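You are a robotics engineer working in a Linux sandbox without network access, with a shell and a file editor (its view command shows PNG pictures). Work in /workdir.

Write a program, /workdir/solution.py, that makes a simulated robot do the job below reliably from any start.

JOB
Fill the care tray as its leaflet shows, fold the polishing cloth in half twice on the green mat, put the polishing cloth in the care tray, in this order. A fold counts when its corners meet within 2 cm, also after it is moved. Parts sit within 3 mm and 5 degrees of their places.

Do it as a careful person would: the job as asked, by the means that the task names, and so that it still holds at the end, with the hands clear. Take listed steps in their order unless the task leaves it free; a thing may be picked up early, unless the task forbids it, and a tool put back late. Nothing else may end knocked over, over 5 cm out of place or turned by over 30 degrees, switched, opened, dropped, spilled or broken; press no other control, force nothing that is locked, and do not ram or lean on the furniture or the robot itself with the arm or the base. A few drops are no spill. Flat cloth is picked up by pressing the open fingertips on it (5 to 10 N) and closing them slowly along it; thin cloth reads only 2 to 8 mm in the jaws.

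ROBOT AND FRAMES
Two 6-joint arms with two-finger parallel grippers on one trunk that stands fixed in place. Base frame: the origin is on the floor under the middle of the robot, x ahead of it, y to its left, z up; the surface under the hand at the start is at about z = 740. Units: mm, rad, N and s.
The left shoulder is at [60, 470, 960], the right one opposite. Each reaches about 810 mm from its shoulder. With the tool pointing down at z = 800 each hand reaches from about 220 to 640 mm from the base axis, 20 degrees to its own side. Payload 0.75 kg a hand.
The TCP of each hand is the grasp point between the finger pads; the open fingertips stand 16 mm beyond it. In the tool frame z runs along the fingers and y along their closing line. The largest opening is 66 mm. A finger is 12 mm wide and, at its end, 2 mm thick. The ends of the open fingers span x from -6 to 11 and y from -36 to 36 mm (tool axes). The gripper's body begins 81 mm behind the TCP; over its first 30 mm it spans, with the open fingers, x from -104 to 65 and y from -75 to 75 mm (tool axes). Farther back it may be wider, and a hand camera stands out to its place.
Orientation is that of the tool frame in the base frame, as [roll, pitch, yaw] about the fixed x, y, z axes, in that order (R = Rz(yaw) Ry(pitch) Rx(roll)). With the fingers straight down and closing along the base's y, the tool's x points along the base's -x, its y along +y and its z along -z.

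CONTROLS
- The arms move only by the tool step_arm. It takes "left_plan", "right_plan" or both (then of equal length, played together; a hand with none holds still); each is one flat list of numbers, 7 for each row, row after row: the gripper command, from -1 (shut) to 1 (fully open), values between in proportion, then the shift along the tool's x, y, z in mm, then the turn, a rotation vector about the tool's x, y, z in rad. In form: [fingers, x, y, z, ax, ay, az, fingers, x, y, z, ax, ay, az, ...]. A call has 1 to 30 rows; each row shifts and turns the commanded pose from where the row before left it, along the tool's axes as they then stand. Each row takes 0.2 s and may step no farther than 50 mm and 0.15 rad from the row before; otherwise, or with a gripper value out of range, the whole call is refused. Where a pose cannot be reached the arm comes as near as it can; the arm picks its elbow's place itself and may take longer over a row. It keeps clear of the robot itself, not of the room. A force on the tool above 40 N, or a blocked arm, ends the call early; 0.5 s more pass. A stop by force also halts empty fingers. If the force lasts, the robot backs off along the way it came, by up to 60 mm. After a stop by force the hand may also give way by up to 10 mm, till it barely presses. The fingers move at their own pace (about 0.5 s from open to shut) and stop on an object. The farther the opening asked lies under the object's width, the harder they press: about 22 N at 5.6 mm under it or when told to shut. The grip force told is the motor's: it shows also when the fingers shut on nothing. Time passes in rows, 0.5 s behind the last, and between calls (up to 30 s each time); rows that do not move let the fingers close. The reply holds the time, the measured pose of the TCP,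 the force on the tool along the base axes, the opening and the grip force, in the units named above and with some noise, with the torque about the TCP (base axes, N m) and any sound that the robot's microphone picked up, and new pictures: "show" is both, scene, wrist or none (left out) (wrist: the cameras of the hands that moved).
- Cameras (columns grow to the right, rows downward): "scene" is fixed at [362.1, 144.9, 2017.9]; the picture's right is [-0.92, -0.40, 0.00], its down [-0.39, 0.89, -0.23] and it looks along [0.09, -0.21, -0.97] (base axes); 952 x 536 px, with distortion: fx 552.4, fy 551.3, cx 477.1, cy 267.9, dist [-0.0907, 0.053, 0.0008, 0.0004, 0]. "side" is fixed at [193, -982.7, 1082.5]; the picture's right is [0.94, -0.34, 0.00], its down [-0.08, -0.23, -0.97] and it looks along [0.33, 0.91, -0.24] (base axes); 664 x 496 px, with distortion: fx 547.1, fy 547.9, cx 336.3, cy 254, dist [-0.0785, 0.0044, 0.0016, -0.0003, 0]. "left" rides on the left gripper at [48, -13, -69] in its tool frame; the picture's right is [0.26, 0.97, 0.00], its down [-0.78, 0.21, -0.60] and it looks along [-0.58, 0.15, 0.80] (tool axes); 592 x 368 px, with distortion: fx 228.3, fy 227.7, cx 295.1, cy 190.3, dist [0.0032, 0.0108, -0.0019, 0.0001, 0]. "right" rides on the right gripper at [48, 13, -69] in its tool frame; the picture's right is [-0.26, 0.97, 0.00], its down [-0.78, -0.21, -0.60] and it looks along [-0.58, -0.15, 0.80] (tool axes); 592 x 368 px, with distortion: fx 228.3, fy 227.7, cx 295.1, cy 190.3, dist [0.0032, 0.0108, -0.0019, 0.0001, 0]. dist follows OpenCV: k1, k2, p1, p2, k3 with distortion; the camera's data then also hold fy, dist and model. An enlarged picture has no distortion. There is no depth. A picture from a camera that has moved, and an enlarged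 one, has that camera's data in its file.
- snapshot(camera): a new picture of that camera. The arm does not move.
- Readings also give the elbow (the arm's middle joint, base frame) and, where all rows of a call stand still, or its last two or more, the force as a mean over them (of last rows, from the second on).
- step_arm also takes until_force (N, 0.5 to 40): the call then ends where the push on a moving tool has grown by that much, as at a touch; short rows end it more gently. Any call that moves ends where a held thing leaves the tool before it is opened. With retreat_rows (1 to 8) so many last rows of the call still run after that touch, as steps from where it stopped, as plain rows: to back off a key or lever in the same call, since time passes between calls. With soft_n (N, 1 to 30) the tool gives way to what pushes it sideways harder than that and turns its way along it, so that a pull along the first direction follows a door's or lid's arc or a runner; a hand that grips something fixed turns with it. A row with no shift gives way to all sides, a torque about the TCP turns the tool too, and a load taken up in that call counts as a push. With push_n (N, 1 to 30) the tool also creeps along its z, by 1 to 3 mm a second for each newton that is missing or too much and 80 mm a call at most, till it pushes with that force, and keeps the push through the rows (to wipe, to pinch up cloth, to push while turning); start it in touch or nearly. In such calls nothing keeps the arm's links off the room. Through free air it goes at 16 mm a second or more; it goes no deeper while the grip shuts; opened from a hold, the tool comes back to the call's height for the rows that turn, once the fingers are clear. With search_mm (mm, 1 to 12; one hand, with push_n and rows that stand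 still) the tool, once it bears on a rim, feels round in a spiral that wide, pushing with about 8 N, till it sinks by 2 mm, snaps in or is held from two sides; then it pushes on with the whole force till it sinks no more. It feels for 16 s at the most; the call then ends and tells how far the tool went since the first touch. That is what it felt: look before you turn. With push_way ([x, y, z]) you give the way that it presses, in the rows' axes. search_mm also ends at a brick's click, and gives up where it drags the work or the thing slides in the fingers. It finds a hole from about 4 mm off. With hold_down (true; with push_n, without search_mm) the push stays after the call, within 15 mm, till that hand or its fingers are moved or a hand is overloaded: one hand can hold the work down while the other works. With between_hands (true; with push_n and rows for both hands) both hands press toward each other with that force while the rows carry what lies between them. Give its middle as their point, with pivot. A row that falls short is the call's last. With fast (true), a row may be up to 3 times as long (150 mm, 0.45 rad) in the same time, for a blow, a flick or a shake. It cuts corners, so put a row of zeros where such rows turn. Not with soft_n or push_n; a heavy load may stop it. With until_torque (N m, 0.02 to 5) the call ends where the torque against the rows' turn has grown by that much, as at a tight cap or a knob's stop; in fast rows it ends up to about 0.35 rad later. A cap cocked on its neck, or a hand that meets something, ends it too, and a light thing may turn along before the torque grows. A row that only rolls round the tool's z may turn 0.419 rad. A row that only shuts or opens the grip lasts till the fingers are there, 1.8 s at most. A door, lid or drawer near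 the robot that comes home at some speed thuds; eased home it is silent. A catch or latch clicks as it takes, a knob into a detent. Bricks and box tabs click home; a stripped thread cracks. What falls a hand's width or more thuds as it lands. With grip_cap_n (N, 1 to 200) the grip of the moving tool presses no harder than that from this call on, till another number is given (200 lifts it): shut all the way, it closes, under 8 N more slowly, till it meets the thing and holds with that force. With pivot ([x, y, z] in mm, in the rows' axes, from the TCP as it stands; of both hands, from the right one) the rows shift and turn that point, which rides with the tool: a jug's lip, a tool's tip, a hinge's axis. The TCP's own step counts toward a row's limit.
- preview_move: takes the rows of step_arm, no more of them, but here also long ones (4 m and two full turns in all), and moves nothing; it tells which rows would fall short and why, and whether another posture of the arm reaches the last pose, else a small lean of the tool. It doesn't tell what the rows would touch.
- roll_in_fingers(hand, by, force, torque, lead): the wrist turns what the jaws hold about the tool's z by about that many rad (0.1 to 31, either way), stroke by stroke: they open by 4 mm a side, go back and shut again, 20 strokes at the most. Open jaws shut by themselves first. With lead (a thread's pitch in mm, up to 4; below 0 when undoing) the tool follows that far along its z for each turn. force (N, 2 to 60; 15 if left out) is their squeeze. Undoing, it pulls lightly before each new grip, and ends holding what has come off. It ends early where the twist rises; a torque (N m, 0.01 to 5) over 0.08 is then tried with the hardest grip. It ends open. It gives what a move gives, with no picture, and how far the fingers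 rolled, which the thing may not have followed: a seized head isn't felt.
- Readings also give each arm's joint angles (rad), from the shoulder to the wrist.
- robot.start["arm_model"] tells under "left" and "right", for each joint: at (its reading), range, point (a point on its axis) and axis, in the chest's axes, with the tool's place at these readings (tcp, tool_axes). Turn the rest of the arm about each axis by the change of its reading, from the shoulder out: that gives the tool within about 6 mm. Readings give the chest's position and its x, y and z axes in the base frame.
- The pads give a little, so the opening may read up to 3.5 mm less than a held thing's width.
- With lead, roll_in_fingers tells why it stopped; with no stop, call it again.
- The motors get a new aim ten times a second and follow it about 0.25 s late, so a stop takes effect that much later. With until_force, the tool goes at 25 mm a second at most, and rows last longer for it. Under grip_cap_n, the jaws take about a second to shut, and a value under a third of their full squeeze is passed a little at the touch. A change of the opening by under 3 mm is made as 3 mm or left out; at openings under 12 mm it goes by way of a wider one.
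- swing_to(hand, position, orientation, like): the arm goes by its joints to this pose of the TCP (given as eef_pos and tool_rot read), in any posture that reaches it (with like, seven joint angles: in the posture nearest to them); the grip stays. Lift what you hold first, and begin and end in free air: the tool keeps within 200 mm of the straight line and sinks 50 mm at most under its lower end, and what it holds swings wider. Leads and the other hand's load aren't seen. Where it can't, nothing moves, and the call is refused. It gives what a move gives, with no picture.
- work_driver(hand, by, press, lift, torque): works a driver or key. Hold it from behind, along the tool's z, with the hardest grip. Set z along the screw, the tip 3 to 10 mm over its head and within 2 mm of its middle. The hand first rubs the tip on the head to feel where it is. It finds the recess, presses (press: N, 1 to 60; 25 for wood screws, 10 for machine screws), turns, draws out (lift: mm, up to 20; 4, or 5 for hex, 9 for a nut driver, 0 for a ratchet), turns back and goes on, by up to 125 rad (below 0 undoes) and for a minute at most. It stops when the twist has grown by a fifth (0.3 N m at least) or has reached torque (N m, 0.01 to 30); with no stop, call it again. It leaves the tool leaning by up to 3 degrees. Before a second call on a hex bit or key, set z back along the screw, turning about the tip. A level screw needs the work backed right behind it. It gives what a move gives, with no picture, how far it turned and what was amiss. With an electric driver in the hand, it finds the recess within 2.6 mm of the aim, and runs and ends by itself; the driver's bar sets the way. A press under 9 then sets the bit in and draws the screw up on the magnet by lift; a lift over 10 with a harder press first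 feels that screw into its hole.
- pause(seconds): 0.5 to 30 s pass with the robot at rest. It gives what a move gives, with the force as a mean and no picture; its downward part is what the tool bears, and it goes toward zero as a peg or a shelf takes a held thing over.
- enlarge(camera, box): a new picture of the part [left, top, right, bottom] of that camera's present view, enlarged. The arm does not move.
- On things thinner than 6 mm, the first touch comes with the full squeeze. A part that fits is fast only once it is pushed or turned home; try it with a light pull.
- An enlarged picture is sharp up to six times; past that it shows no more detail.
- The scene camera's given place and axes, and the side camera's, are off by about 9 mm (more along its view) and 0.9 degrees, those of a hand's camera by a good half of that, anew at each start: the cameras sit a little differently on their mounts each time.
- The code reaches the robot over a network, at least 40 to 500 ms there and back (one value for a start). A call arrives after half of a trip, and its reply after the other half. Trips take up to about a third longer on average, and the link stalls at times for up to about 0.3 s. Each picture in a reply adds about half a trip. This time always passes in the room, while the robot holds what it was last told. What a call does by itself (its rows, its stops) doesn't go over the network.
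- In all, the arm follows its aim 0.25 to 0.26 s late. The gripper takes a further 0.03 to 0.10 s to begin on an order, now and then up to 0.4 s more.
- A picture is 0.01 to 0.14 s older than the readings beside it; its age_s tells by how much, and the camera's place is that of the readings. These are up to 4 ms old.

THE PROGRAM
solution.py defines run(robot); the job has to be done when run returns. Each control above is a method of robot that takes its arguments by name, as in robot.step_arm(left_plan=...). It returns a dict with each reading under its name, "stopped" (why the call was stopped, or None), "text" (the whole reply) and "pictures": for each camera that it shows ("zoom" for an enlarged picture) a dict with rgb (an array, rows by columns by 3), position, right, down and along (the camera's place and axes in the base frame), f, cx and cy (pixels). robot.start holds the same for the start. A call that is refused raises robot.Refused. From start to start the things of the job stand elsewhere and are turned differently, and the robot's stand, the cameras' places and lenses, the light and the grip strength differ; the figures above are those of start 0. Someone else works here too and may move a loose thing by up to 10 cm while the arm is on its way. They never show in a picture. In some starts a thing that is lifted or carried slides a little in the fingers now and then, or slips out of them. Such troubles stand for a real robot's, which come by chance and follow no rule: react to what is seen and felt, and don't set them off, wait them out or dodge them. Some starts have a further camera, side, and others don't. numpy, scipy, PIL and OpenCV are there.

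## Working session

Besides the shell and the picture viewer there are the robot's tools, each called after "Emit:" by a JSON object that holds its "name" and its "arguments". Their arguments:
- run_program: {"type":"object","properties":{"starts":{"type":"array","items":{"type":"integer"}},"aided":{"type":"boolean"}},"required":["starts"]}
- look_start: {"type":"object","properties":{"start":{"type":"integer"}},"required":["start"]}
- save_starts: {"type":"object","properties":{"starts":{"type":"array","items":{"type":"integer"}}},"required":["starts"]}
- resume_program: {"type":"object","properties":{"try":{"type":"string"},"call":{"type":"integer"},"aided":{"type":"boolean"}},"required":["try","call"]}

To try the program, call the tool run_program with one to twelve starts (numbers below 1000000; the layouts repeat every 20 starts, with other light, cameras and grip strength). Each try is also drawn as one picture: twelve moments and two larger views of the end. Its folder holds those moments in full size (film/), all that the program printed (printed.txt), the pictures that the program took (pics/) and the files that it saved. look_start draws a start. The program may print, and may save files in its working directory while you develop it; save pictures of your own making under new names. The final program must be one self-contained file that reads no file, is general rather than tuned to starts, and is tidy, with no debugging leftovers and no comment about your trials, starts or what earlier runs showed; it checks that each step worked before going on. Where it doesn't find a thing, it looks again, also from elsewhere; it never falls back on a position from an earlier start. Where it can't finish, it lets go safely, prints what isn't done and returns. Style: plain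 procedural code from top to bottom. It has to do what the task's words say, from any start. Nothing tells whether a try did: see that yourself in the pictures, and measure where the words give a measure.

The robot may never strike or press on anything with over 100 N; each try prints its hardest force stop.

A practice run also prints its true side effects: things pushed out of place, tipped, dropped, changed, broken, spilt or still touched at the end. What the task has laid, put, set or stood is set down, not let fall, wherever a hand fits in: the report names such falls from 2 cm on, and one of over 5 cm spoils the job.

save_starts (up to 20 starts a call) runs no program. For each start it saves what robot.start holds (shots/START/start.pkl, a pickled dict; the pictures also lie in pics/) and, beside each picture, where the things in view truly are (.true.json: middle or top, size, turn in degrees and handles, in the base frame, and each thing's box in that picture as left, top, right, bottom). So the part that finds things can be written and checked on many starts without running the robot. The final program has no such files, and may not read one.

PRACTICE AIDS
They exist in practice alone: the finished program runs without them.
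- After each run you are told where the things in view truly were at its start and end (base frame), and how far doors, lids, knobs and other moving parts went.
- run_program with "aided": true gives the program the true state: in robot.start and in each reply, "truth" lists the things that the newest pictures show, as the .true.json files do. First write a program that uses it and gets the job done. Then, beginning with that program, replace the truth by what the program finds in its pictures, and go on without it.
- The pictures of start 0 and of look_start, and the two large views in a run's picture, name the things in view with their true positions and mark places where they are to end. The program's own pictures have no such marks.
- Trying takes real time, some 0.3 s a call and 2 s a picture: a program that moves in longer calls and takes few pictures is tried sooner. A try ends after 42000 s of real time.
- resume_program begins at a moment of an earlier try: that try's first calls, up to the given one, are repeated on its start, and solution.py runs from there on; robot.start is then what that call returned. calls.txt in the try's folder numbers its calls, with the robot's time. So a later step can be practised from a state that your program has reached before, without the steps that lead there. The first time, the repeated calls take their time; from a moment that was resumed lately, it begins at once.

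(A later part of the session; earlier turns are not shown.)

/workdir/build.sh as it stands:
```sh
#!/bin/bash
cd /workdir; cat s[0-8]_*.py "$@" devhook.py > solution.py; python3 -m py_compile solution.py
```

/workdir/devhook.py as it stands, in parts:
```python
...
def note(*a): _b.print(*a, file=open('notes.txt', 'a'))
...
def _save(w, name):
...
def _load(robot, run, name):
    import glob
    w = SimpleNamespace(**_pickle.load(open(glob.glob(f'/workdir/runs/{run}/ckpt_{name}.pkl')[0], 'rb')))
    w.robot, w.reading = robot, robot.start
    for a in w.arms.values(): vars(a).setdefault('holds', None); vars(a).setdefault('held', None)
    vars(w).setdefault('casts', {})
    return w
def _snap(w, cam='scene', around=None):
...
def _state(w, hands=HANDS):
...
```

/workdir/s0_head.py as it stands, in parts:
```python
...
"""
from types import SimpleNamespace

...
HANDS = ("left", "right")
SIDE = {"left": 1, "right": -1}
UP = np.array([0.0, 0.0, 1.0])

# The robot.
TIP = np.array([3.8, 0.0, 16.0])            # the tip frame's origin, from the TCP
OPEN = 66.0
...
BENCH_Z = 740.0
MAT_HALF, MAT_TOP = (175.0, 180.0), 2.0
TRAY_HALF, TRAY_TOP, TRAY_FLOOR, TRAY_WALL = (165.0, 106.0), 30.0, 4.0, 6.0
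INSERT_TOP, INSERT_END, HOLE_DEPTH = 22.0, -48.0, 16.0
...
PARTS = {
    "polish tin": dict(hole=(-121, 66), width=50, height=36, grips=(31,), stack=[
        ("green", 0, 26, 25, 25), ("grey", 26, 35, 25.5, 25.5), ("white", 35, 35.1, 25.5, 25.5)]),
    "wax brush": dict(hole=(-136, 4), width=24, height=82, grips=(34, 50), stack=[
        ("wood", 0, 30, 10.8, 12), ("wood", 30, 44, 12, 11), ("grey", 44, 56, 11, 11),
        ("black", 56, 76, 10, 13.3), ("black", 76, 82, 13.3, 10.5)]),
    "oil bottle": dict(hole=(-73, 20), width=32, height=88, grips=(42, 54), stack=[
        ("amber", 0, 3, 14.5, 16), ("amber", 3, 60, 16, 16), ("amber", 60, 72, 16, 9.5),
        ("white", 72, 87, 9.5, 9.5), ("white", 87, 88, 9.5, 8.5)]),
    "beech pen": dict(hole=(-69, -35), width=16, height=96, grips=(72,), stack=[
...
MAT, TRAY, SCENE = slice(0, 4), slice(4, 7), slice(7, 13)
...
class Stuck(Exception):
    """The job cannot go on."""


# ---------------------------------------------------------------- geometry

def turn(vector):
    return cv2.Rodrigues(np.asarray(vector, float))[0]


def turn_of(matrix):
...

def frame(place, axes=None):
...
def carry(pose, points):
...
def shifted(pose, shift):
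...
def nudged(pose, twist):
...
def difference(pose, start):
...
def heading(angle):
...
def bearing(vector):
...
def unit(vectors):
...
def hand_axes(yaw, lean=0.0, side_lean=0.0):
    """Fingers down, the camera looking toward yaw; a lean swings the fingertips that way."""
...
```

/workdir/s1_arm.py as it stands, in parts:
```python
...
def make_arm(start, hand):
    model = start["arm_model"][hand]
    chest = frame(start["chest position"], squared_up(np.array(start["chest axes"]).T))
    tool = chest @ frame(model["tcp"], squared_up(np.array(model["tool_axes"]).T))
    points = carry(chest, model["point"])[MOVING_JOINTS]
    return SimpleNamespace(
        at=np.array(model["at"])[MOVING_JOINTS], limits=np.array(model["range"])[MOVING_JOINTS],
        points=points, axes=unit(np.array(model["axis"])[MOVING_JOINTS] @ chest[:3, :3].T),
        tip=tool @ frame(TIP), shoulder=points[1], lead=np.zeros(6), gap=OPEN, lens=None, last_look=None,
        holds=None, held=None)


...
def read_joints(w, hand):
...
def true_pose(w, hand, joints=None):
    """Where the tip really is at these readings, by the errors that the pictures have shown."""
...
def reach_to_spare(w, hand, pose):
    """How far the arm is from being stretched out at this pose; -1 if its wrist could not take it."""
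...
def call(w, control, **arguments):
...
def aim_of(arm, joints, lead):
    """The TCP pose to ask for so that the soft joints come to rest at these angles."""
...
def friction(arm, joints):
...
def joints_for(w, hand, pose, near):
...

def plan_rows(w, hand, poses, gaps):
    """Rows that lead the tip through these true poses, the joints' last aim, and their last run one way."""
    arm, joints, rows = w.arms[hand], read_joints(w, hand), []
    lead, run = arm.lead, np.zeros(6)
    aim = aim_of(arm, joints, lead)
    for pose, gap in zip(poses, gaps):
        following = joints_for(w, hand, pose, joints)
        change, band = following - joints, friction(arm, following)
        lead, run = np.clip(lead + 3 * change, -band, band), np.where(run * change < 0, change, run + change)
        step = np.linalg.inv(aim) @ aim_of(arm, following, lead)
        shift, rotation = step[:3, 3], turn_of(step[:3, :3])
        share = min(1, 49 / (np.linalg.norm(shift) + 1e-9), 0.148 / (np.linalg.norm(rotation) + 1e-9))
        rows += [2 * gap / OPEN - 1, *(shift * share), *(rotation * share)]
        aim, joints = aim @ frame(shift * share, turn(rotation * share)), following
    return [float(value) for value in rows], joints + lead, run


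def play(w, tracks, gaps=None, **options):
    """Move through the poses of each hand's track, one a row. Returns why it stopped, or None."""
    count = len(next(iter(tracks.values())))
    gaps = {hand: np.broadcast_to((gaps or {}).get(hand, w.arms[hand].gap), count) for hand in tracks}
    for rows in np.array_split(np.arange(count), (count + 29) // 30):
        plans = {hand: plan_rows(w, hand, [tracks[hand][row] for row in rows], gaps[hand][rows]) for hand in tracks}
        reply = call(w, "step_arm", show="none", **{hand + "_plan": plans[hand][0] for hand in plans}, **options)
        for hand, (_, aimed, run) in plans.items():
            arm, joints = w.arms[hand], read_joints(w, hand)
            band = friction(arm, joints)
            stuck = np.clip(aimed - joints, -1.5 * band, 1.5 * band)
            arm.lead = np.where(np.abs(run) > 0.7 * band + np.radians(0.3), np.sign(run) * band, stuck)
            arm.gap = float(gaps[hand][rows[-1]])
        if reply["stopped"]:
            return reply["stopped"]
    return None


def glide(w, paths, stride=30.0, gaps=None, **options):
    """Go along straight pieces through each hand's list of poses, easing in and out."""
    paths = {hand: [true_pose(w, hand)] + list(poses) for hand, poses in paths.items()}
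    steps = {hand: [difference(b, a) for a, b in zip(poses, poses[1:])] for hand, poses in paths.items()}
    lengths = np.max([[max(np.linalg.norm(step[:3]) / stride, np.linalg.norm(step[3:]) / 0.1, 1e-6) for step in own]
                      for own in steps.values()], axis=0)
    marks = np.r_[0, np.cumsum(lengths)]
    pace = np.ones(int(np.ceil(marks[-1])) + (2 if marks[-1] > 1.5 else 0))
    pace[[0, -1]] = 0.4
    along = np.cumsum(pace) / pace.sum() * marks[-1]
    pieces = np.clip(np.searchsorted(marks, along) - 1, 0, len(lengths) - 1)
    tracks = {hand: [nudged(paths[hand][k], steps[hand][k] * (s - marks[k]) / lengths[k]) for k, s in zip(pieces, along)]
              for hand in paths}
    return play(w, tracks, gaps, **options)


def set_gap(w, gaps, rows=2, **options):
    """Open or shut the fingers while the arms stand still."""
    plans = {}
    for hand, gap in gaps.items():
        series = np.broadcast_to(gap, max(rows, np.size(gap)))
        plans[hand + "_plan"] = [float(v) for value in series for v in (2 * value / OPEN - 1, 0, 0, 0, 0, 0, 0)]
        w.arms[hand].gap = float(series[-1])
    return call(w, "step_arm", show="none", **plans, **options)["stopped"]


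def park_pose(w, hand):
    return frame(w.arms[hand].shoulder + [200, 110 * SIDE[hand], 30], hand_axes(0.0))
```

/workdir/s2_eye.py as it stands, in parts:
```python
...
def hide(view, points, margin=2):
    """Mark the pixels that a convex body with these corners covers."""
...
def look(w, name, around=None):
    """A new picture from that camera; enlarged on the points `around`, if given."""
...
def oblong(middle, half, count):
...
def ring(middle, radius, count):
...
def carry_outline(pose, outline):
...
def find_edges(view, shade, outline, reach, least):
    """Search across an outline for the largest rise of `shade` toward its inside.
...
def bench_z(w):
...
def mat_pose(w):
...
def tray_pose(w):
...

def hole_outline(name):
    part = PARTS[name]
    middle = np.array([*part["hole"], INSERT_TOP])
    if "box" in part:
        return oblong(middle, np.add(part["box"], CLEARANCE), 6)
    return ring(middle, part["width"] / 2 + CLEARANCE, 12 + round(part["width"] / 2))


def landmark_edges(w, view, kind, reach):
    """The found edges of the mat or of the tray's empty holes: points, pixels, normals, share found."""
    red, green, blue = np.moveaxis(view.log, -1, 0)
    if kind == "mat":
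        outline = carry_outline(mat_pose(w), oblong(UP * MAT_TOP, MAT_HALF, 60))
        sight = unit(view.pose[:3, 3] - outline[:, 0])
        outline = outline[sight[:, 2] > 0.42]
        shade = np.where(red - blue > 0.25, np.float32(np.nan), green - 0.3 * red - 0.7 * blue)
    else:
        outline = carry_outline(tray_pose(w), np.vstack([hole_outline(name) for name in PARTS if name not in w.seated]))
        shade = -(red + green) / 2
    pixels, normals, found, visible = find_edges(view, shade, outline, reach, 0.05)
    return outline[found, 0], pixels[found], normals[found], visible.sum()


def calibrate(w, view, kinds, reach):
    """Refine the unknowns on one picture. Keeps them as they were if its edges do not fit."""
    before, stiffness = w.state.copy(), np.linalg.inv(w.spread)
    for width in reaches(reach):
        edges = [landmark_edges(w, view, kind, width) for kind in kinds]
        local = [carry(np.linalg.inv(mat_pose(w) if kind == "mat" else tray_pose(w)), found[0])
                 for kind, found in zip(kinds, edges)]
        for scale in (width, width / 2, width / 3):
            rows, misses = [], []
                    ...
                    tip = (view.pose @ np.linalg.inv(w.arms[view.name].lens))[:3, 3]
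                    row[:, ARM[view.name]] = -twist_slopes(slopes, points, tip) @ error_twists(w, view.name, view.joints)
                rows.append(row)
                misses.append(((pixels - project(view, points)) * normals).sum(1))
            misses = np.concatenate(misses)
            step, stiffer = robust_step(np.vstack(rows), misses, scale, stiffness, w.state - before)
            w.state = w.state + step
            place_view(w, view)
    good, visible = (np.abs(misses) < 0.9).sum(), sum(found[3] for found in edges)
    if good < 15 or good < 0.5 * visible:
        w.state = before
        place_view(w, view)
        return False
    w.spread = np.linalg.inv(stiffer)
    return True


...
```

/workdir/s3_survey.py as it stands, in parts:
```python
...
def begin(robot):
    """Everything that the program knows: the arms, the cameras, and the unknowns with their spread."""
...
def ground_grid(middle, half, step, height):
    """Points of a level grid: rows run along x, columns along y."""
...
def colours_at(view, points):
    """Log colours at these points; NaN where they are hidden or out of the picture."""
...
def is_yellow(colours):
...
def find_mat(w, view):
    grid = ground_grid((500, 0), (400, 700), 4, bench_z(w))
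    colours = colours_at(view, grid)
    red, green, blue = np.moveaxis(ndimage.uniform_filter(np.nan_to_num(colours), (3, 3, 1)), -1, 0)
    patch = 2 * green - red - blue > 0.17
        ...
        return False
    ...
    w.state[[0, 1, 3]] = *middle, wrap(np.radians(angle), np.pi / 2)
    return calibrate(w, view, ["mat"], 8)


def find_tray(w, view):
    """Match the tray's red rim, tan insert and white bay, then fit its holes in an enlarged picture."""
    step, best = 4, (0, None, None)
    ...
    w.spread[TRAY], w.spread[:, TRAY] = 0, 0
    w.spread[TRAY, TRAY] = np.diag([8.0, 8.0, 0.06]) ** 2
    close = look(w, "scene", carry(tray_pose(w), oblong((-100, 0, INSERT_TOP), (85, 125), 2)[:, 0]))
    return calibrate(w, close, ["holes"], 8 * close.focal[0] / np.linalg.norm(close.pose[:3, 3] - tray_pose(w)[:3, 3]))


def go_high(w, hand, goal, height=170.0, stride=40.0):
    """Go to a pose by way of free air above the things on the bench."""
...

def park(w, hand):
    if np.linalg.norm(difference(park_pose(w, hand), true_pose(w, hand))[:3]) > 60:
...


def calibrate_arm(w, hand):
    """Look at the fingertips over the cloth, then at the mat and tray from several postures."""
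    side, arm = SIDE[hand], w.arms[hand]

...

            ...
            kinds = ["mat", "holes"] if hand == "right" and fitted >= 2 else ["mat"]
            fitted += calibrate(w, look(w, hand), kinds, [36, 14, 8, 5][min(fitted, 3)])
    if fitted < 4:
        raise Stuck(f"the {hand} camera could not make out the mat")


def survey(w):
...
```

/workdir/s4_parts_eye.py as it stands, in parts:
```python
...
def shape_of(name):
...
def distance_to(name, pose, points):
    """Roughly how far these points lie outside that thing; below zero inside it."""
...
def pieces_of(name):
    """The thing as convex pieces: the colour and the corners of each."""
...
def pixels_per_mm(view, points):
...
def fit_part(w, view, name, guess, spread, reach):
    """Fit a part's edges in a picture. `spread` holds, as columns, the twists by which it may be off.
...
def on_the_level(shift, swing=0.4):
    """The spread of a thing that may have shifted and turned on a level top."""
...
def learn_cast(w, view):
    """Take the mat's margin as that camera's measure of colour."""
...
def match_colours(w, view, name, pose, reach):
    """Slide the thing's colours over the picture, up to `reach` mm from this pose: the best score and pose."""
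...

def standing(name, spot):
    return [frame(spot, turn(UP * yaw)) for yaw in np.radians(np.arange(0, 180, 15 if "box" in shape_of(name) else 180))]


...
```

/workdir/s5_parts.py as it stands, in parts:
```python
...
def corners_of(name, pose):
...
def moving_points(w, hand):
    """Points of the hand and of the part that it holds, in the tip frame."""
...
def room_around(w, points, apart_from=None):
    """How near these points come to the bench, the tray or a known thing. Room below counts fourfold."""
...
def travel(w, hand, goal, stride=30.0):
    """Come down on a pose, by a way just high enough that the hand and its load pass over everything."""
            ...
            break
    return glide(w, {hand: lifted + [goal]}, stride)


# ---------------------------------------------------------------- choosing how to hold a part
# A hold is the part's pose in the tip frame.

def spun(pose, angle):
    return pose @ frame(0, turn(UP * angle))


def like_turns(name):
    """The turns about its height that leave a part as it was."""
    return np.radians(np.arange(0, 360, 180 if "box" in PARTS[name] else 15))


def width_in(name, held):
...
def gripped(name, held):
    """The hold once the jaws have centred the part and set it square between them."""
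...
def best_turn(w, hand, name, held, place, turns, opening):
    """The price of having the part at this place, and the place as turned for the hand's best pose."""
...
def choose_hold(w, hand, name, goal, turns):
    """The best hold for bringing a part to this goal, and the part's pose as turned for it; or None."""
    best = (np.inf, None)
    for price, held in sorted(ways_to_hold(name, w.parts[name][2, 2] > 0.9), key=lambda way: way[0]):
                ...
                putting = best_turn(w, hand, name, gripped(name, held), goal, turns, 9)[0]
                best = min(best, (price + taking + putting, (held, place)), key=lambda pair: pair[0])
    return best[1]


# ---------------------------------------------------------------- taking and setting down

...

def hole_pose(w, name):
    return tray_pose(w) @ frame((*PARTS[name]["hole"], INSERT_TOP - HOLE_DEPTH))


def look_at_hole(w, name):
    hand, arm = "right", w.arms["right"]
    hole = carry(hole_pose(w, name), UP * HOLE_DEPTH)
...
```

```bash
cd /workdir && python3 - <<'E'
s=open('s0_head.py').read()
s=s.replace('("white", 72, 87, 9.5, 9.5), ("white", 87, 88, 9.5, 8.5)','("white", 72, 87.4, 9.7, 9.7), ("white", 87.4, 88.4, 9.7, 8.7)').replace('width=32, height=88,','width=32, height=88.4,')
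s=s.replace('from types import','import re\nfrom types import')
s=s.replace('''    """The job cannot go on."""
''','''    """The job cannot go on."""


class Setback(Exception):
    """A step did not work: lift the hands, look again and repeat it."""
''')
s=s.replace('MAT_HALF, MAT_TOP = (175.0, 180.0), 2.0','MAT_HALF, MAT_TOP, CLOTH_TOP = (175.0, 180.0), 2.0, 3.6')
s=s.replace('holds=None, held=None)','holds=None, held=None, load=0.0)')
s=s.replace('UP = np.array([0.0, 0.0, 1.0])\n','UP = np.array([0.0, 0.0, 1.0])\nANY_TURN = np.radians(np.arange(0, 360, 15))\n')
open('s0_head.py','w').write(s)

s=open('s1_arm.py').read()
a=s.index('def plan_rows'); b=s.index('def glide')
s=s[:a]+'''def plan_rows(w, hand, poses, gaps):
    """Rows that lead the tip through these true poses; for each, the joints' aim and their run one way."""
    arm, joints, rows, states = w.arms[hand], read_joints(w, hand), [], []
    lead, run = arm.lead, np.zeros(6)
    aim = aim_of(arm, joints, lead)
    for pose, gap in zip(poses, gaps):
        following = joints_for(w, hand, pose, joints)
        change, band = following - joints, friction(arm, following)
        lead, run = np.clip(lead + 3 * change, -band, band), np.where(run * change < 0, change, run + change)
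        step = np.linalg.inv(aim) @ aim_of(arm, following, lead)
        shift, rotation = step[:3, 3], turn_of(step[:3, :3])
        share = min(1, 49 / (np.linalg.norm(shift) + 1e-9), 0.148 / (np.linalg.norm(rotation) + 1e-9))
        rows += [float(value) for value in (2 * gap / OPEN - 1, *(shift * share), *(rotation * share))]
        aim, joints = aim @ frame(shift * share, turn(rotation * share)), following
        states.append((joints + lead, run, float(gap)))
    return rows, states


def note_lead(w, hand, aimed, run):
    """A joint that has been running trails its aim by its friction; one that stuck, by what is read."""
    joints = read_joints(w, hand)
    band = friction(w.arms[hand], joints)
    stuck = np.clip(aimed - joints, -1.5 * band, 1.5 * band)
    w.arms[hand].lead = np.where(np.abs(run) > 0.7 * band + np.radians(0.3), np.sign(run) * band, stuck)


def check_grip(w, hand):
    arm = w.arms[hand]
    if w.reading[hand + "_finger_gap"] < 0.4 * arm.load:
        name, arm.holds, arm.load = arm.holds, None, 0.0
        if name:
            w.parts[name] = frame([*(true_pose(w, hand) @ arm.held)[:2, 3], bench_z(w)])
        raise Setback(f"the {name or 'cloth'} slipped out of the {hand} hand")


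def play(w, tracks, gaps=None, **options):
    """Move through the poses of each hand's track, one a row. Returns whether a touch ended the move."""
    count, done = len(next(iter(tracks.values()))), 0
    gaps = {hand: np.broadcast_to((gaps or {}).get(hand, w.arms[hand].gap), count) for hand in tracks}
    while done < count:
        size = count - done if count - done <= 30 else min(30, (count - done + 1) // 2)
        plans = {hand: plan_rows(w, hand, tracks[hand][done:done + size], gaps[hand][done:]) for hand in tracks}
        stopped = call(w, "step_arm", show="none", **{hand + "_plan": plans[hand][0] for hand in plans}, **options)["stopped"]
        row = re.search(r"row (\\d+)", stopped or "")
        played = int(np.clip(int(row[1]), 1, size)) if row else size
        for hand, (_, states) in plans.items():
            aimed, run, w.arms[hand].gap = states[played - 1]
            note_lead(w, hand, aimed, run)
        for hand in tracks:
            check_grip(w, hand)
        if stopped and "left the tool" not in stopped:
            if "until_force" in options:
                return True
            raise Setback(stopped)
        done += played
    return False


'''+s[b:]
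a=s.index('def set_gap'); b=s.index('def park_pose')
s=s[:a]+'''def set_gap(w, gaps, **options):
    """Take each hand's fingers through its list of openings, one a row, while the arms stand still."""
    plans = {hand + "_plan": [float(value) for gap in series for value in (2 * gap / OPEN - 1, 0, 0, 0, 0, 0, 0)]
             for hand, series in gaps.items()}
    if call(w, "step_arm", show="none", **plans, **options)["stopped"]:
        call(w, "step_arm", show="none", **{name: plan[-7:] * 3 for name, plan in plans.items()})
    for hand, series in gaps.items():
        w.arms[hand].gap, w.arms[hand].load = float(series[-1]), 0.0


'''+s[b:]
open('s1_arm.py','w').write(s)

s=open('s2_eye.py').read()
a=s.index('def landmark_edges'); b=s.index('def calibrate')
s=s[:a]+'''def rim_outline(eye):
    """Where the tray's red walls end, for a camera at `eye` in the tray's frame."""
    foot, top = (oblong(UP * height, TRAY_HALF, 30) for height in (0, TRAY_TOP))
    inner = oblong(UP * TRAY_TOP, np.subtract(TRAY_HALF, TRAY_WALL), 30) * [[1], [1], [-1]]
    facing = ((eye - top[:, 0]) * top[:, 2]).sum(1) < 0
    return np.vstack([foot[facing], inner[facing], top[~facing]])


def landmark_edges(w, view, kind, reach):
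    """The found edges of the mat, the tray's rim or its empty holes: points, pixels, normals, number in sight."""
    red, green, blue = np.moveaxis(view.log, -1, 0)
    if kind == "mat":
        outline = carry_outline(mat_pose(w), oblong(UP * MAT_TOP, MAT_HALF, 60))
        outline = outline[unit(view.pose[:3, 3] - outline[:, 0])[:, 2] > 0.42]
        shade = np.where(red - blue > 0.25, np.float32(np.nan), green - 0.3 * red - 0.7 * blue)
    elif kind == "rim":
        outline = carry_outline(tray_pose(w), rim_outline(carry(np.linalg.inv(tray_pose(w)), view.pose[:3, 3])))
        shade = red - green
    else:
        outline = carry_outline(tray_pose(w), np.vstack([hole_outline(name) for name in PARTS if name not in w.seated]))
        shade = -(red + green) / 2
    pixels, normals, found, visible = find_edges(view, shade, outline, reach, 0.05)
    return outline[found, 0], pixels[found], normals[found], visible.sum()


'''+s[b:]
s=s.replace('''    good, visible = (np.abs(misses) < 0.9).sum(), sum(found[3] for found in edges)
    if good < 15 or''','''    good, visible = (np.abs(misses) < (1.6 if "rim" in kinds else 0.9)).sum(), sum(found[3] for found in edges)
    if good < 12 or''')
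s=s.replace('''    w.spread = np.linalg.inv(stiffer)
    return True''','''    w.spread = np.linalg.inv(stiffer)
    w.parts.update({name: hole_pose(w, name) for name in w.seated})
    return True''')
s=s.replace('''def hole_outline(name):''','''def hole_pose(w, name):
    """The pose of that part when it sits in its hole."""
    return tray_pose(w) @ frame((*PARTS[name]["hole"], INSERT_TOP - HOLE_DEPTH))


def hole_outline(name):''')
open('s2_eye.py','w').write(s)

s=open('s3_survey.py').read()
s=s.replace('''    w.spread[TRAY, TRAY] = np.diag([8.0, 8.0, 0.06]) ** 2
    close = look(w, "scene", carry(tray_pose(w), oblong((-100, 0, INSERT_TOP), (85, 125), 2)[:, 0]))
    return calibrate(w, close, ["holes"], 8 * close.focal[0] / np.linalg.norm(close.pose[:3, 3] - tray_pose(w)[:3, 3]))
''','''    return follow_tray(w, 8.0)


def follow_tray(w, doubt=3.0):
    """Fit the tray's rim in an enlarged picture, allowing for a shift of about that many mm."""
    w.spread[TRAY, TRAY] += np.diag([doubt, doubt, doubt / 130]) ** 2
    view = look(w, "scene", carry(tray_pose(w), oblong(UP * TRAY_TOP, np.add(TRAY_HALF, 25), 2)[:, 0]))
    return calibrate(w, view, ["rim"], (doubt + 3) * pixels_per_mm(view, tray_pose(w)[:3, 3]))
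''').replace('"""Match the tray\'s red rim, tan insert and white bay, then fit its holes in an enlarged picture."""','"""Match the tray\'s red rim, tan insert and white bay."""')
s=s.replace('''    return calibrate(w, view, ["mat"], 8)
''','''    found = calibrate(w, view, ["mat"], 8)
    learn_cast(w, view)
    return found
''')
s=s.replace('''            fitted += calibrate(w, look(w, hand), kinds, [36, 14, 8, 5][min(fitted, 3)])
''','''            view = look(w, hand)
            fitted += calibrate(w, view, kinds, [36, 14, 8, 5][min(fitted, 3)])
            if fitted == 2:
                learn_cast(w, view)
''')
a=s.index('def park('); b=s.index('def calibrate_arm')
s=s[:a]+s[b:]
s=s.replace('''        calibrate_arm(w, hand)
        park(w, hand)''','''        calibrate_arm(w, hand)
        go_high(w, hand, park_pose(w, hand))''')
open('s3_survey.py','w').write(s)

s=open('s4_parts_eye.py').read()
a=s.index('def standing')
s=s[:a]+'''def ground_under(w, point):
    """The point of the bench, mat or tray that lies under this one."""
    on_mat, in_tray = (carry(np.linalg.inv(pose), point)[:2] for pose in (mat_pose(w), tray_pose(w)))
    height = CLOTH_TOP if (np.abs(on_mat) < MAT_HALF).all() else 0
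    if (np.abs(in_tray) < TRAY_HALF).all():
        height = INSERT_TOP if in_tray[0] < INSERT_END else TRAY_FLOOR
    return np.array([point[0], point[1], bench_z(w) + height])


def standing(name, spot):
    return [frame(spot, turn(UP * yaw)) for yaw in ANY_TURN[:12 if "box" in shape_of(name) else 1]]


def lying(name, spot):
    shape = PARTS[name]
    rests = zip((0, np.pi / 2), shape["box"]) if "box" in shape else [(0, shape["width"] / 2)]
    return [frame(spot + UP * rise, turn(UP * yaw) @ turn([0, -np.pi / 2, 0]) @ turn(UP * roll)) @ frame(UP * -shape["height"] / 2)
            for roll, rise in rests for yaw in ANY_TURN[:12 if "box" in shape else 24]]


def middle_of(name, pose):
    return carry(pose, UP * shape_of(name)["height"] / 2)


def search(w, view, name, guesses, reach):
    """A score of at most 1 and the likeliest pose of the thing within `reach` mm of one of these guesses."""
    rough = sorted((match_colours(w, view, name, pose, reach) for pose in guesses), key=lambda found: -found[0])
    best, tried = (0.0, None), []
    for _, pose in rough:
        middle = middle_of(name, pose)
        taken = any(distance_to(other, place, middle) < 2 for other, place in w.parts.items() if other != name)
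        if len(tried) < 10 and not taken and sum(np.linalg.norm(middle - other) < 30 for other in tried) < 3:
            tried.append(middle)
            pose, edges = fit_part(w, view, name, match_colours(w, view, name, pose, 10)[1], on_the_level(3), 3)
            score = np.sqrt(max(0, match_colours(w, view, name, pose, 0)[0]) * edges)
            best = max(best, (score, pose), key=lambda found: found[0])
    return best


'''
open('s4_parts_eye.py','w').write(s)

s=open('s5_parts.py').read()
a=s.index('# ---------------------------------------------------------------- taking and setting down')
s=s[:a]
s=s.replace('return np.radians(np.arange(0, 360, 180 if "box" in PARTS[name] else 15))','return ANY_TURN[::12 if "box" in PARTS[name] else 1]')
s=s.replace('''    """The best hold for bringing a part to this goal, and the part's pose as turned for it; or None."""
    best = (np.inf, None)''','''    """The price of bringing a part to this goal, the best hold, and the part's pose as turned for it."""
    best = (np.inf, None, None)''').replace('''(price + taking + putting, (held, place)), key=lambda pair: pair[0])
    return best[1]''','''(price + taking + putting, held, place), key=lambda plan: plan[0])
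    return best''')
s=s.replace('''    return glide(w, {hand: lifted + [goal]}, stride)
''','''    glide(w, {hand: lifted + [goal]}, stride)


def park(w, hand):
    if np.linalg.norm(difference(park_pose(w, hand), true_pose(w, hand))[:3]) > 60:
        travel(w, hand, park_pose(w, hand), 45)


def rise(w, hand, height):
    """Go straight up till the tip is that far above the bench."""
    pose = true_pose(w, hand)
    if pose[2, 3] < bench_z(w) + height - 5:
        glide(w, {hand: [shifted(pose, UP * (bench_z(w) + height - pose[2, 3]))]}, 18)
''')
s+='''# ---------------------------------------------------------------- finding the parts

def spots_around(w, middle, half, step):
    return [ground_under(w, point) for point in ground_grid(middle, half, step, 0).reshape(-1, 3)]


def look_at_spots(w, camera, spots, margin):
    return look(w, camera, np.vstack([np.add(spots, (x, y, z)) for x in (-margin, margin) for y in (-margin, margin) for z in (0, 90)]))


def guesses_at(w, name, spots, stances):
    in_stand = [w.parts["stand"] @ frame((0, y, 4)) for y in (-40, 40)] if "pen" in name and "stand" in w.parts else []
    return in_stand + [pose for spot in spots for stance in stances for pose in stance(name, spot)]


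def hunt(w, name):
    """Look for a thing all over the bench, standing or fallen: from above, then through the hands' cameras."""
    stances, best = (standing,) if name == "stand" else (standing, lying), (0.0, None)
    last = w.parts[name][:3, 3] if name in w.parts else carry(mat_pose(w), (0, 300, 0))
    areas = [last] + sorted((carry(mat_pose(w), (x, y, 0)) for x in (-90, 190) for y in (-420, -140, 140, 420)),
                            key=lambda area: np.linalg.norm(area - last))
    for area in areas:
        spots = spots_around(w, area, (100, 100), 100)
        found = search(w, look_at_spots(w, "scene", spots, 70), name, guesses_at(w, name, spots, stances), 60)
        best = max(best, found, key=lambda found: found[0])
        note('   hunt', name, area, round(found[0], 2), None if found[1] is None else found[1][:3, 2:].T)
        if best[0] > 0.62:
            return best[1]
    for area in areas[:5] if best[1] is None else [best[1][:3, 3]] + areas[:4]:
        hand = "left" if area[1] > 0 else "right"
        way = (area - w.arms[hand].shoulder) * [1, 1, 0]
        outlook = w.arms[hand].shoulder + unit(way) * np.clip(np.linalg.norm(way) - 90, 260, 530)
        travel(w, hand, frame([*outlook[:2], bench_z(w) + 190], hand_axes(bearing(way))), 45)
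        view = look(w, hand)
        score, pose = search(w, view, name, guesses_at(w, name, spots_around(w, area, (120, 120), 60), stances), 35)
        note('   hunt', hand, name, area, round(score, 2), None if pose is None else pose[:3, 2:].T)
        park(w, hand)
        if score > 0.62:
            return pose
    if best[0] < 0.45:
        raise Stuck(f"the {name} was not found")
    return best[1]


def find_parts(w):
    """Make sure of every part that is not in the tray or in a hand, where it was or else anew."""
    zone = spots_around(w, carry(mat_pose(w), (40, 330, 0)), (220, 165), 110)
    names = [name for name in PARTS if name not in w.seated and name not in [arm.holds for arm in w.arms.values()]]
    if "stand" not in w.parts:
        view, names = look_at_spots(w, "scene", zone, 50), ["stand"] + names
    elif names:
        view = look_at_spots(w, "scene", [w.parts[name][:3, 3] for name in names], 60)
    lost = []
    for name in names:
        if name in w.parts:
            score, pose = search(w, view, name, [w.parts[name]], 5)
        else:
            score, pose = search(w, view, name, guesses_at(w, name, [] if "pen" in name else zone, (standing,)), 10 if "pen" in name else 70)
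        note('   seen', name, round(score, 2), '' if name not in w.parts or pose is None else (pose - w.parts[name])[:3, 3])
        if score > 0.5:
            w.parts[name] = pose
        else:
            lost.append(name)
    for name in lost:
        w.parts[name] = hunt(w, name)


def relay_spot(w, view, name):
    """A free, even place on the cloth or mat that both hands reach well."""
    best = (np.inf, None)
    for spot in carry(mat_pose(w), ground_grid((0, 0), np.subtract(MAT_HALF, 35), 10, 0)).reshape(-1, 3):
        price = max(np.linalg.norm(spot - arm.shoulder) for arm in w.arms.values()) + abs(spot[1]) / 4
        price += max(0, 70 + carry(np.linalg.inv(mat_pose(w)), spot)[0] * -1 - MAT_HALF[0]) * 1.2
        if price < best[0]:
            yellow = is_yellow(colours_at(view, ring(spot + UP * MAT_TOP, PARTS[name]["width"] / 2 + 12, 12)[:, 0]))
            price += 8 * min(yellow.sum(), (~yellow).sum()) + 3 * max(0, 70 - room_around(w, spot[None] + UP * 30, name))
            best = min(best, (price, spot + UP * (CLOTH_TOP if yellow.mean() > 0.5 else MAT_TOP)), key=lambda pair: pair[0])
    return frame(best[1])


def look_over(w):
    """With both hands out of the way, see where the tray and the parts are now."""
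    for hand in HANDS:
        park(w, hand)
    before = tray_pose(w)
    if not follow_tray(w) and not any(find_tray(w, look(w, "scene")) for _ in range(2)):
        raise Stuck("the care tray was not found")
    note('   tray', difference(tray_pose(w), before)[[0, 1, 5]] * [1, 1, 57])
    find_parts(w)


# ---------------------------------------------------------------- taking and setting down

def look_at_part(w, hand, name, pose, margin=14.0):
    return look(w, hand, np.vstack([corners_of(name, pose) + margin * heading(k * np.pi / 2) for k in range(4)]))


def best_fit(w, view, name, guesses, spread, reach):
    """Fit from one guess after the other, till a fit is good."""
    best = (guesses[0], 0.0)
    for guess in guesses:
        best = max(best, fit_part(w, view, name, guess, spread, reach), key=lambda fit: fit[1])
        if best[1] > 0.72:
            break
    return best


def take(w, hand, name, held):
    """Look at a part from close by, come down on it and grip it."""
    arm, pose = w.arms[hand], w.parts[name]
    grip = pose @ np.linalg.inv(held)
    arm.gap = min(OPEN, width_in(name, held) + 16)
    height = corners_of(name, pose)[:, 2].max() + 18 - grip[2, 3]
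    outlook = shifted(grip, height * (UP - grip[:3, 2] * [1, 1, 0]))
    while room_around(w, carry(outlook, moving_points(w, hand))) < 10:
        outlook = shifted(outlook, UP * 10)
    travel(w, hand, outlook, 40)
    guesses = [pose] + [shifted(pose, 7 * heading(angle)) for angle in ANY_TURN[::4]]
    pose, edges = best_fit(w, look_at_part(w, hand, name, pose), name, guesses, np.diag([4, 4, 1.2, 0.02, 0.02, 0.3]), 6)
    note(name, hand, 'moved', difference(pose, w.parts[name])[:3], round(edges, 2), 'lean', np.degrees(np.arccos(-grip[2, 2])).round(), 'yaw', np.degrees(bearing(grip[:3, 1]) - np.pi / 2).round(), 'spare', round(reach_to_spare(w, hand, grip)), 'room', round(room_around(w, carry(grip, moving_points(w, hand)), name), 1))
    if edges < 0.5:
        raise Setback(f"the {name} is not where it was")
    w.parts[name], grip = pose, pose @ np.linalg.inv(held)
    travel(w, hand, shifted(grip, UP * 14), 20)
    for attempt in range(3):
        glide(w, {hand: [grip]}, 6)
        miss = carry(np.linalg.inv(grip), true_pose(w, hand)[:3, 3])
        note('   miss', miss)
        if np.abs(miss).max() < 3.5 or attempt == 2:
            break
        glide(w, {hand: [shifted(grip, UP * 30), shifted(grip, UP * 14)]}, 8)
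    opening, width = arm.gap, width_in(name, gripped(name, held))
    set_gap(w, {hand: np.r_[np.linspace(opening, width - 2, 5), 0, 0]})
    gap = w.reading[hand + "_finger_gap"]
    note('   shut', _state(w, [hand]))
    if not width - 5 < gap < width + 3:
        set_gap(w, {hand: [opening] * 2})
        raise Setback(f"the {hand} hand did not get the {name}")
    arm.holds, arm.load, arm.held = name, gap, gripped(name, np.linalg.inv(true_pose(w, hand)) @ w.parts.pop(name))


def check_hold(w, hand, view=None):
    """See how the part sits in the fingers: it may have slid down or swung about the pads."""
    arm = w.arms[hand]
    view = view or look_at_part(w, hand, arm.holds, true_pose(w, hand) @ arm.held, 20)
    check_grip(w, hand)
    tip = view.pose @ np.linalg.inv(arm.lens)
    pads, guess = carry(tip, (0, 0, -8)), tip @ arm.held
    spread = np.c_[np.kron(np.eye(2), tip[:3, :3]) * [0.5, 0.5, 0.5, 0.015, 0.06, 0.02], np.r_[3 * UP, 0, 0, 0]]
    spread[:3] += np.cross(spread[3:].T, guess[:3, 3] - pads).T
    guesses = [frame(pads - UP * slide, turn(tip[:3, 1] * swing)) @ frame(-pads) @ guess
               for swing in (0, 0.13, -0.13, 0.26, -0.26) for slide in (0, 7, 14)]
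    pose, edges = best_fit(w, view, arm.holds, guesses, spread, 4)
    note('   hold', (np.linalg.inv(tip) @ pose - arm.held)[:3, 3], 'tilt', np.degrees(np.cross(guess[:3, 2], pose[:3, 2]) @ tip[:3, :3]), round(edges, 2))
    if edges > 0.4:
        arm.held = np.linalg.inv(tip) @ pose


def let_go(w, hand, opening):
    arm, gap = w.arms[hand], w.reading[hand + "_finger_gap"]
    w.parts[arm.holds], arm.holds = true_pose(w, hand) @ arm.held, None
    set_gap(w, {hand: np.minimum(OPEN, gap + np.array([-3, 0, 3, opening, opening]))})


def foot_of(w, hand):
    return true_pose(w, hand) @ w.arms[hand].held


def stand_on(w, hand, spot):
    """Set the held part down on its foot, by touch."""
    arm, name = w.arms[hand], w.arms[hand].holds
    place = best_turn(w, hand, name, arm.held, spot, ANY_TURN, 18)[1]
    if place is None:
        place = frame(spot[:3, 3], foot_of(w, hand)[:3, :3])
    travel(w, hand, shifted(place, UP * 18) @ np.linalg.inv(arm.held))
    check_hold(w, hand)
    glide(w, {hand: [shifted(place, UP * height) @ np.linalg.inv(arm.held) for height in (18, 7)]}, 6)
    for _ in range(4):
        touched = glide(w, {hand: [shifted(place, UP * -8) @ np.linalg.inv(arm.held)]}, 2.5, until_force=3)
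        note('   down', touched, (foot_of(w, hand) - place)[:3, 3], np.degrees(foot_of(w, hand)[:2, 2]), _state(w, [hand]))
        if foot_of(w, hand)[2, 3] < place[2, 3] + 2:
            break
        check_hold(w, hand)
    let_go(w, hand, 18)
    w.parts[name] = frame([*w.parts[name][:2, 3], spot[2, 3]], turn(UP * bearing(w.parts[name][:3, 0])))
    rise(w, hand, PARTS[name]["height"] + 25)


def look_at_hole(w, name):
    """From one picture, see how the part sits in the right hand and where exactly its hole is."""
    mouth = carry(hole_pose(w, name), UP * HOLE_DEPTH)
    view = look(w, "right", np.vstack([ring(mouth, 50, 8)[:, 0], true_pose(w, "right")[:3, 3]]))
    check_hold(w, "right", view)
    for other, place in [*w.parts.items(), (name, foot_of(w, "right"))]:
        for _, corners in pieces_of(other):
            hide(view, carry(place, corners), 3)
    w.spread[TRAY, TRAY] += np.diag([2.0, 2.0, 0.008]) ** 2
    before = hole_pose(w, name)[:3, 3] - true_pose(w, 'right')[:3, 3]
    if not calibrate(w, view, ["holes"], 7 * pixels_per_mm(view, mouth)):
        raise Setback(f"the hole for the {name} is not where it was")
    note('   holes', hole_pose(w, name)[:3, 3] - true_pose(w, 'right')[:3, 3] - before)


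def seat(w, name):
    """Put the part in the right hand into its hole. Returns whether it went in.

    The hand tilts a little on its way down, so that all joints keep running and none sticks."""
    hand, arm = "right", w.arms["right"]
    place = best_turn(w, hand, name, arm.held, hole_pose(w, name), like_turns(name), 9)[1]
    if place is None:
        return False
    spin, allowance = np.linalg.inv(hole_pose(w, name)) @ place, np.zeros(3)
    tilts = [0.003 * heading(bearing(place[:3, 3] - arm.shoulder) + angle) for angle in ANY_TURN[3::6]]

    def over(height, tilt=np.zeros(3)):
        twist = np.r_[allowance + UP * (HOLE_DEPTH + height), tilt * max(height, -5)]
        return nudged(hole_pose(w, name) @ spin, twist) @ np.linalg.inv(arm.held)

    def miss():
        return (foot_of(w, hand) - hole_pose(w, name))[:3, 3]

    for attempt in range(7):
        travel(w, hand, shifted(over(22), -10 * over(0)[:3, 0]))
        look_at_hole(w, name)
        joints = joints_for(w, hand, over(0), read_joints(w, hand))
        tilt = max(tilts, key=lambda tilt: np.abs(joints_for(w, hand, over(15, tilt), joints) - joints)[:5].min())
        glide(w, {hand: [over(30, tilt), over(12, tilt)]}, 8)
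        glide(w, {hand: [over(height, tilt) for height in (0, -5, -HOLE_DEPTH - 6)]}, 3, until_force=3)
        note('   went', miss(), w.reading['right_force'])
        if 3 < miss()[2] < HOLE_DEPTH - 4:
            glide(w, {hand: [shifted(true_pose(w, hand), -UP * (miss()[2] + 6))]}, 3, until_force=5)
            note('   more', miss(), w.reading['right_force'])
        if miss()[2] < 4:
            check_hold(w, hand)
        if miss()[2] < 4:
            let_go(w, hand, 9)
            w.seated.append(name)
            rise(w, hand, PARTS[name]["height"] + 25)
            return True
        allowance += (0.5 * attempt ** 0.5 * heading(2.4 * attempt) - 0.6 * miss()) * [1, 1, 0]
        glide(w, {hand: [shifted(true_pose(w, hand), UP * (HOLE_DEPTH + 22 - miss()[2]))]}, 7)
    return False


def bring_to_tray(w, name):
    """Take a part with the right hand and seat it. One out of its reach is first stood on the mat for it."""
    look_over(w)
    spot = relay_spot(w, look(w, "scene"), name)
    if w.arms["left"].holds:
        stand_on(w, "left", spot)
    elif not w.arms["right"].holds and (w.parts[name][2, 2] < 0.9 or choose_hold(w, "right", name, hole_pose(w, name), like_turns(name))[0] > 5):
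        plans = {hand: choose_hold(w, hand, name, spot, ANY_TURN) for hand in HANDS}
        hand = min(HANDS, key=lambda hand: plans[hand][0])
        if plans[hand][1] is None:
            raise Stuck(f"the {name} is out of reach")
        _, held, w.parts[name] = plans[hand]
        take(w, hand, name, held)
        stand_on(w, hand, spot)
    park(w, "left")
    if not w.arms["right"].holds:
        _, held, place = choose_hold(w, "right", name, hole_pose(w, name), like_turns(name))
        if held is None:
            raise Setback(f"the right hand has no hold on the {name}")
        w.parts[name] = place
        take(w, "right", name, held)
    if not seat(w, name):
        stand_on(w, "right", spot)
        raise Setback(f"the {name} did not go into its hole")


def persist(w, what, step, *arguments, tries=8):
    """Repeat a step after each setback, that often at the most."""
    for attempt in range(tries):
        try:
            for hand in HANDS if attempt else ():
                rise(w, hand, 130)
            return step(w, *arguments)
        except Setback as setback:
            print(f"Trying again: {setback}")
            note('SETBACK', setback, len(w.robot.log))
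    raise Stuck(f"{what} failed {tries} times")


'''
open('s5_parts.py','w').write(s)
s=open('devhook.py').read().replace("vars(a).setdefault('held', None)","vars(a).setdefault('held', None); vars(a).setdefault('load', 0.0)")
open('devhook.py','w').write(s)
E
cat > p3.py <<'E'

def run(robot):
    w = begin(robot)
    survey(w); _save(w, 'survey')
    _snap(w, 'scene', carry(mat_pose(w), [(x, y, z) for x in (215, 330) for y in (-260, 160) for z in (0, 280)]))
    for name in PARTS:
        persist(w, name, bring_to_tray, name)
        _save(w, name.replace(' ', '_'))
    look_over(w); _save(w, 'parts')
E
./build.sh p3.py
```

```text
(no output)
```

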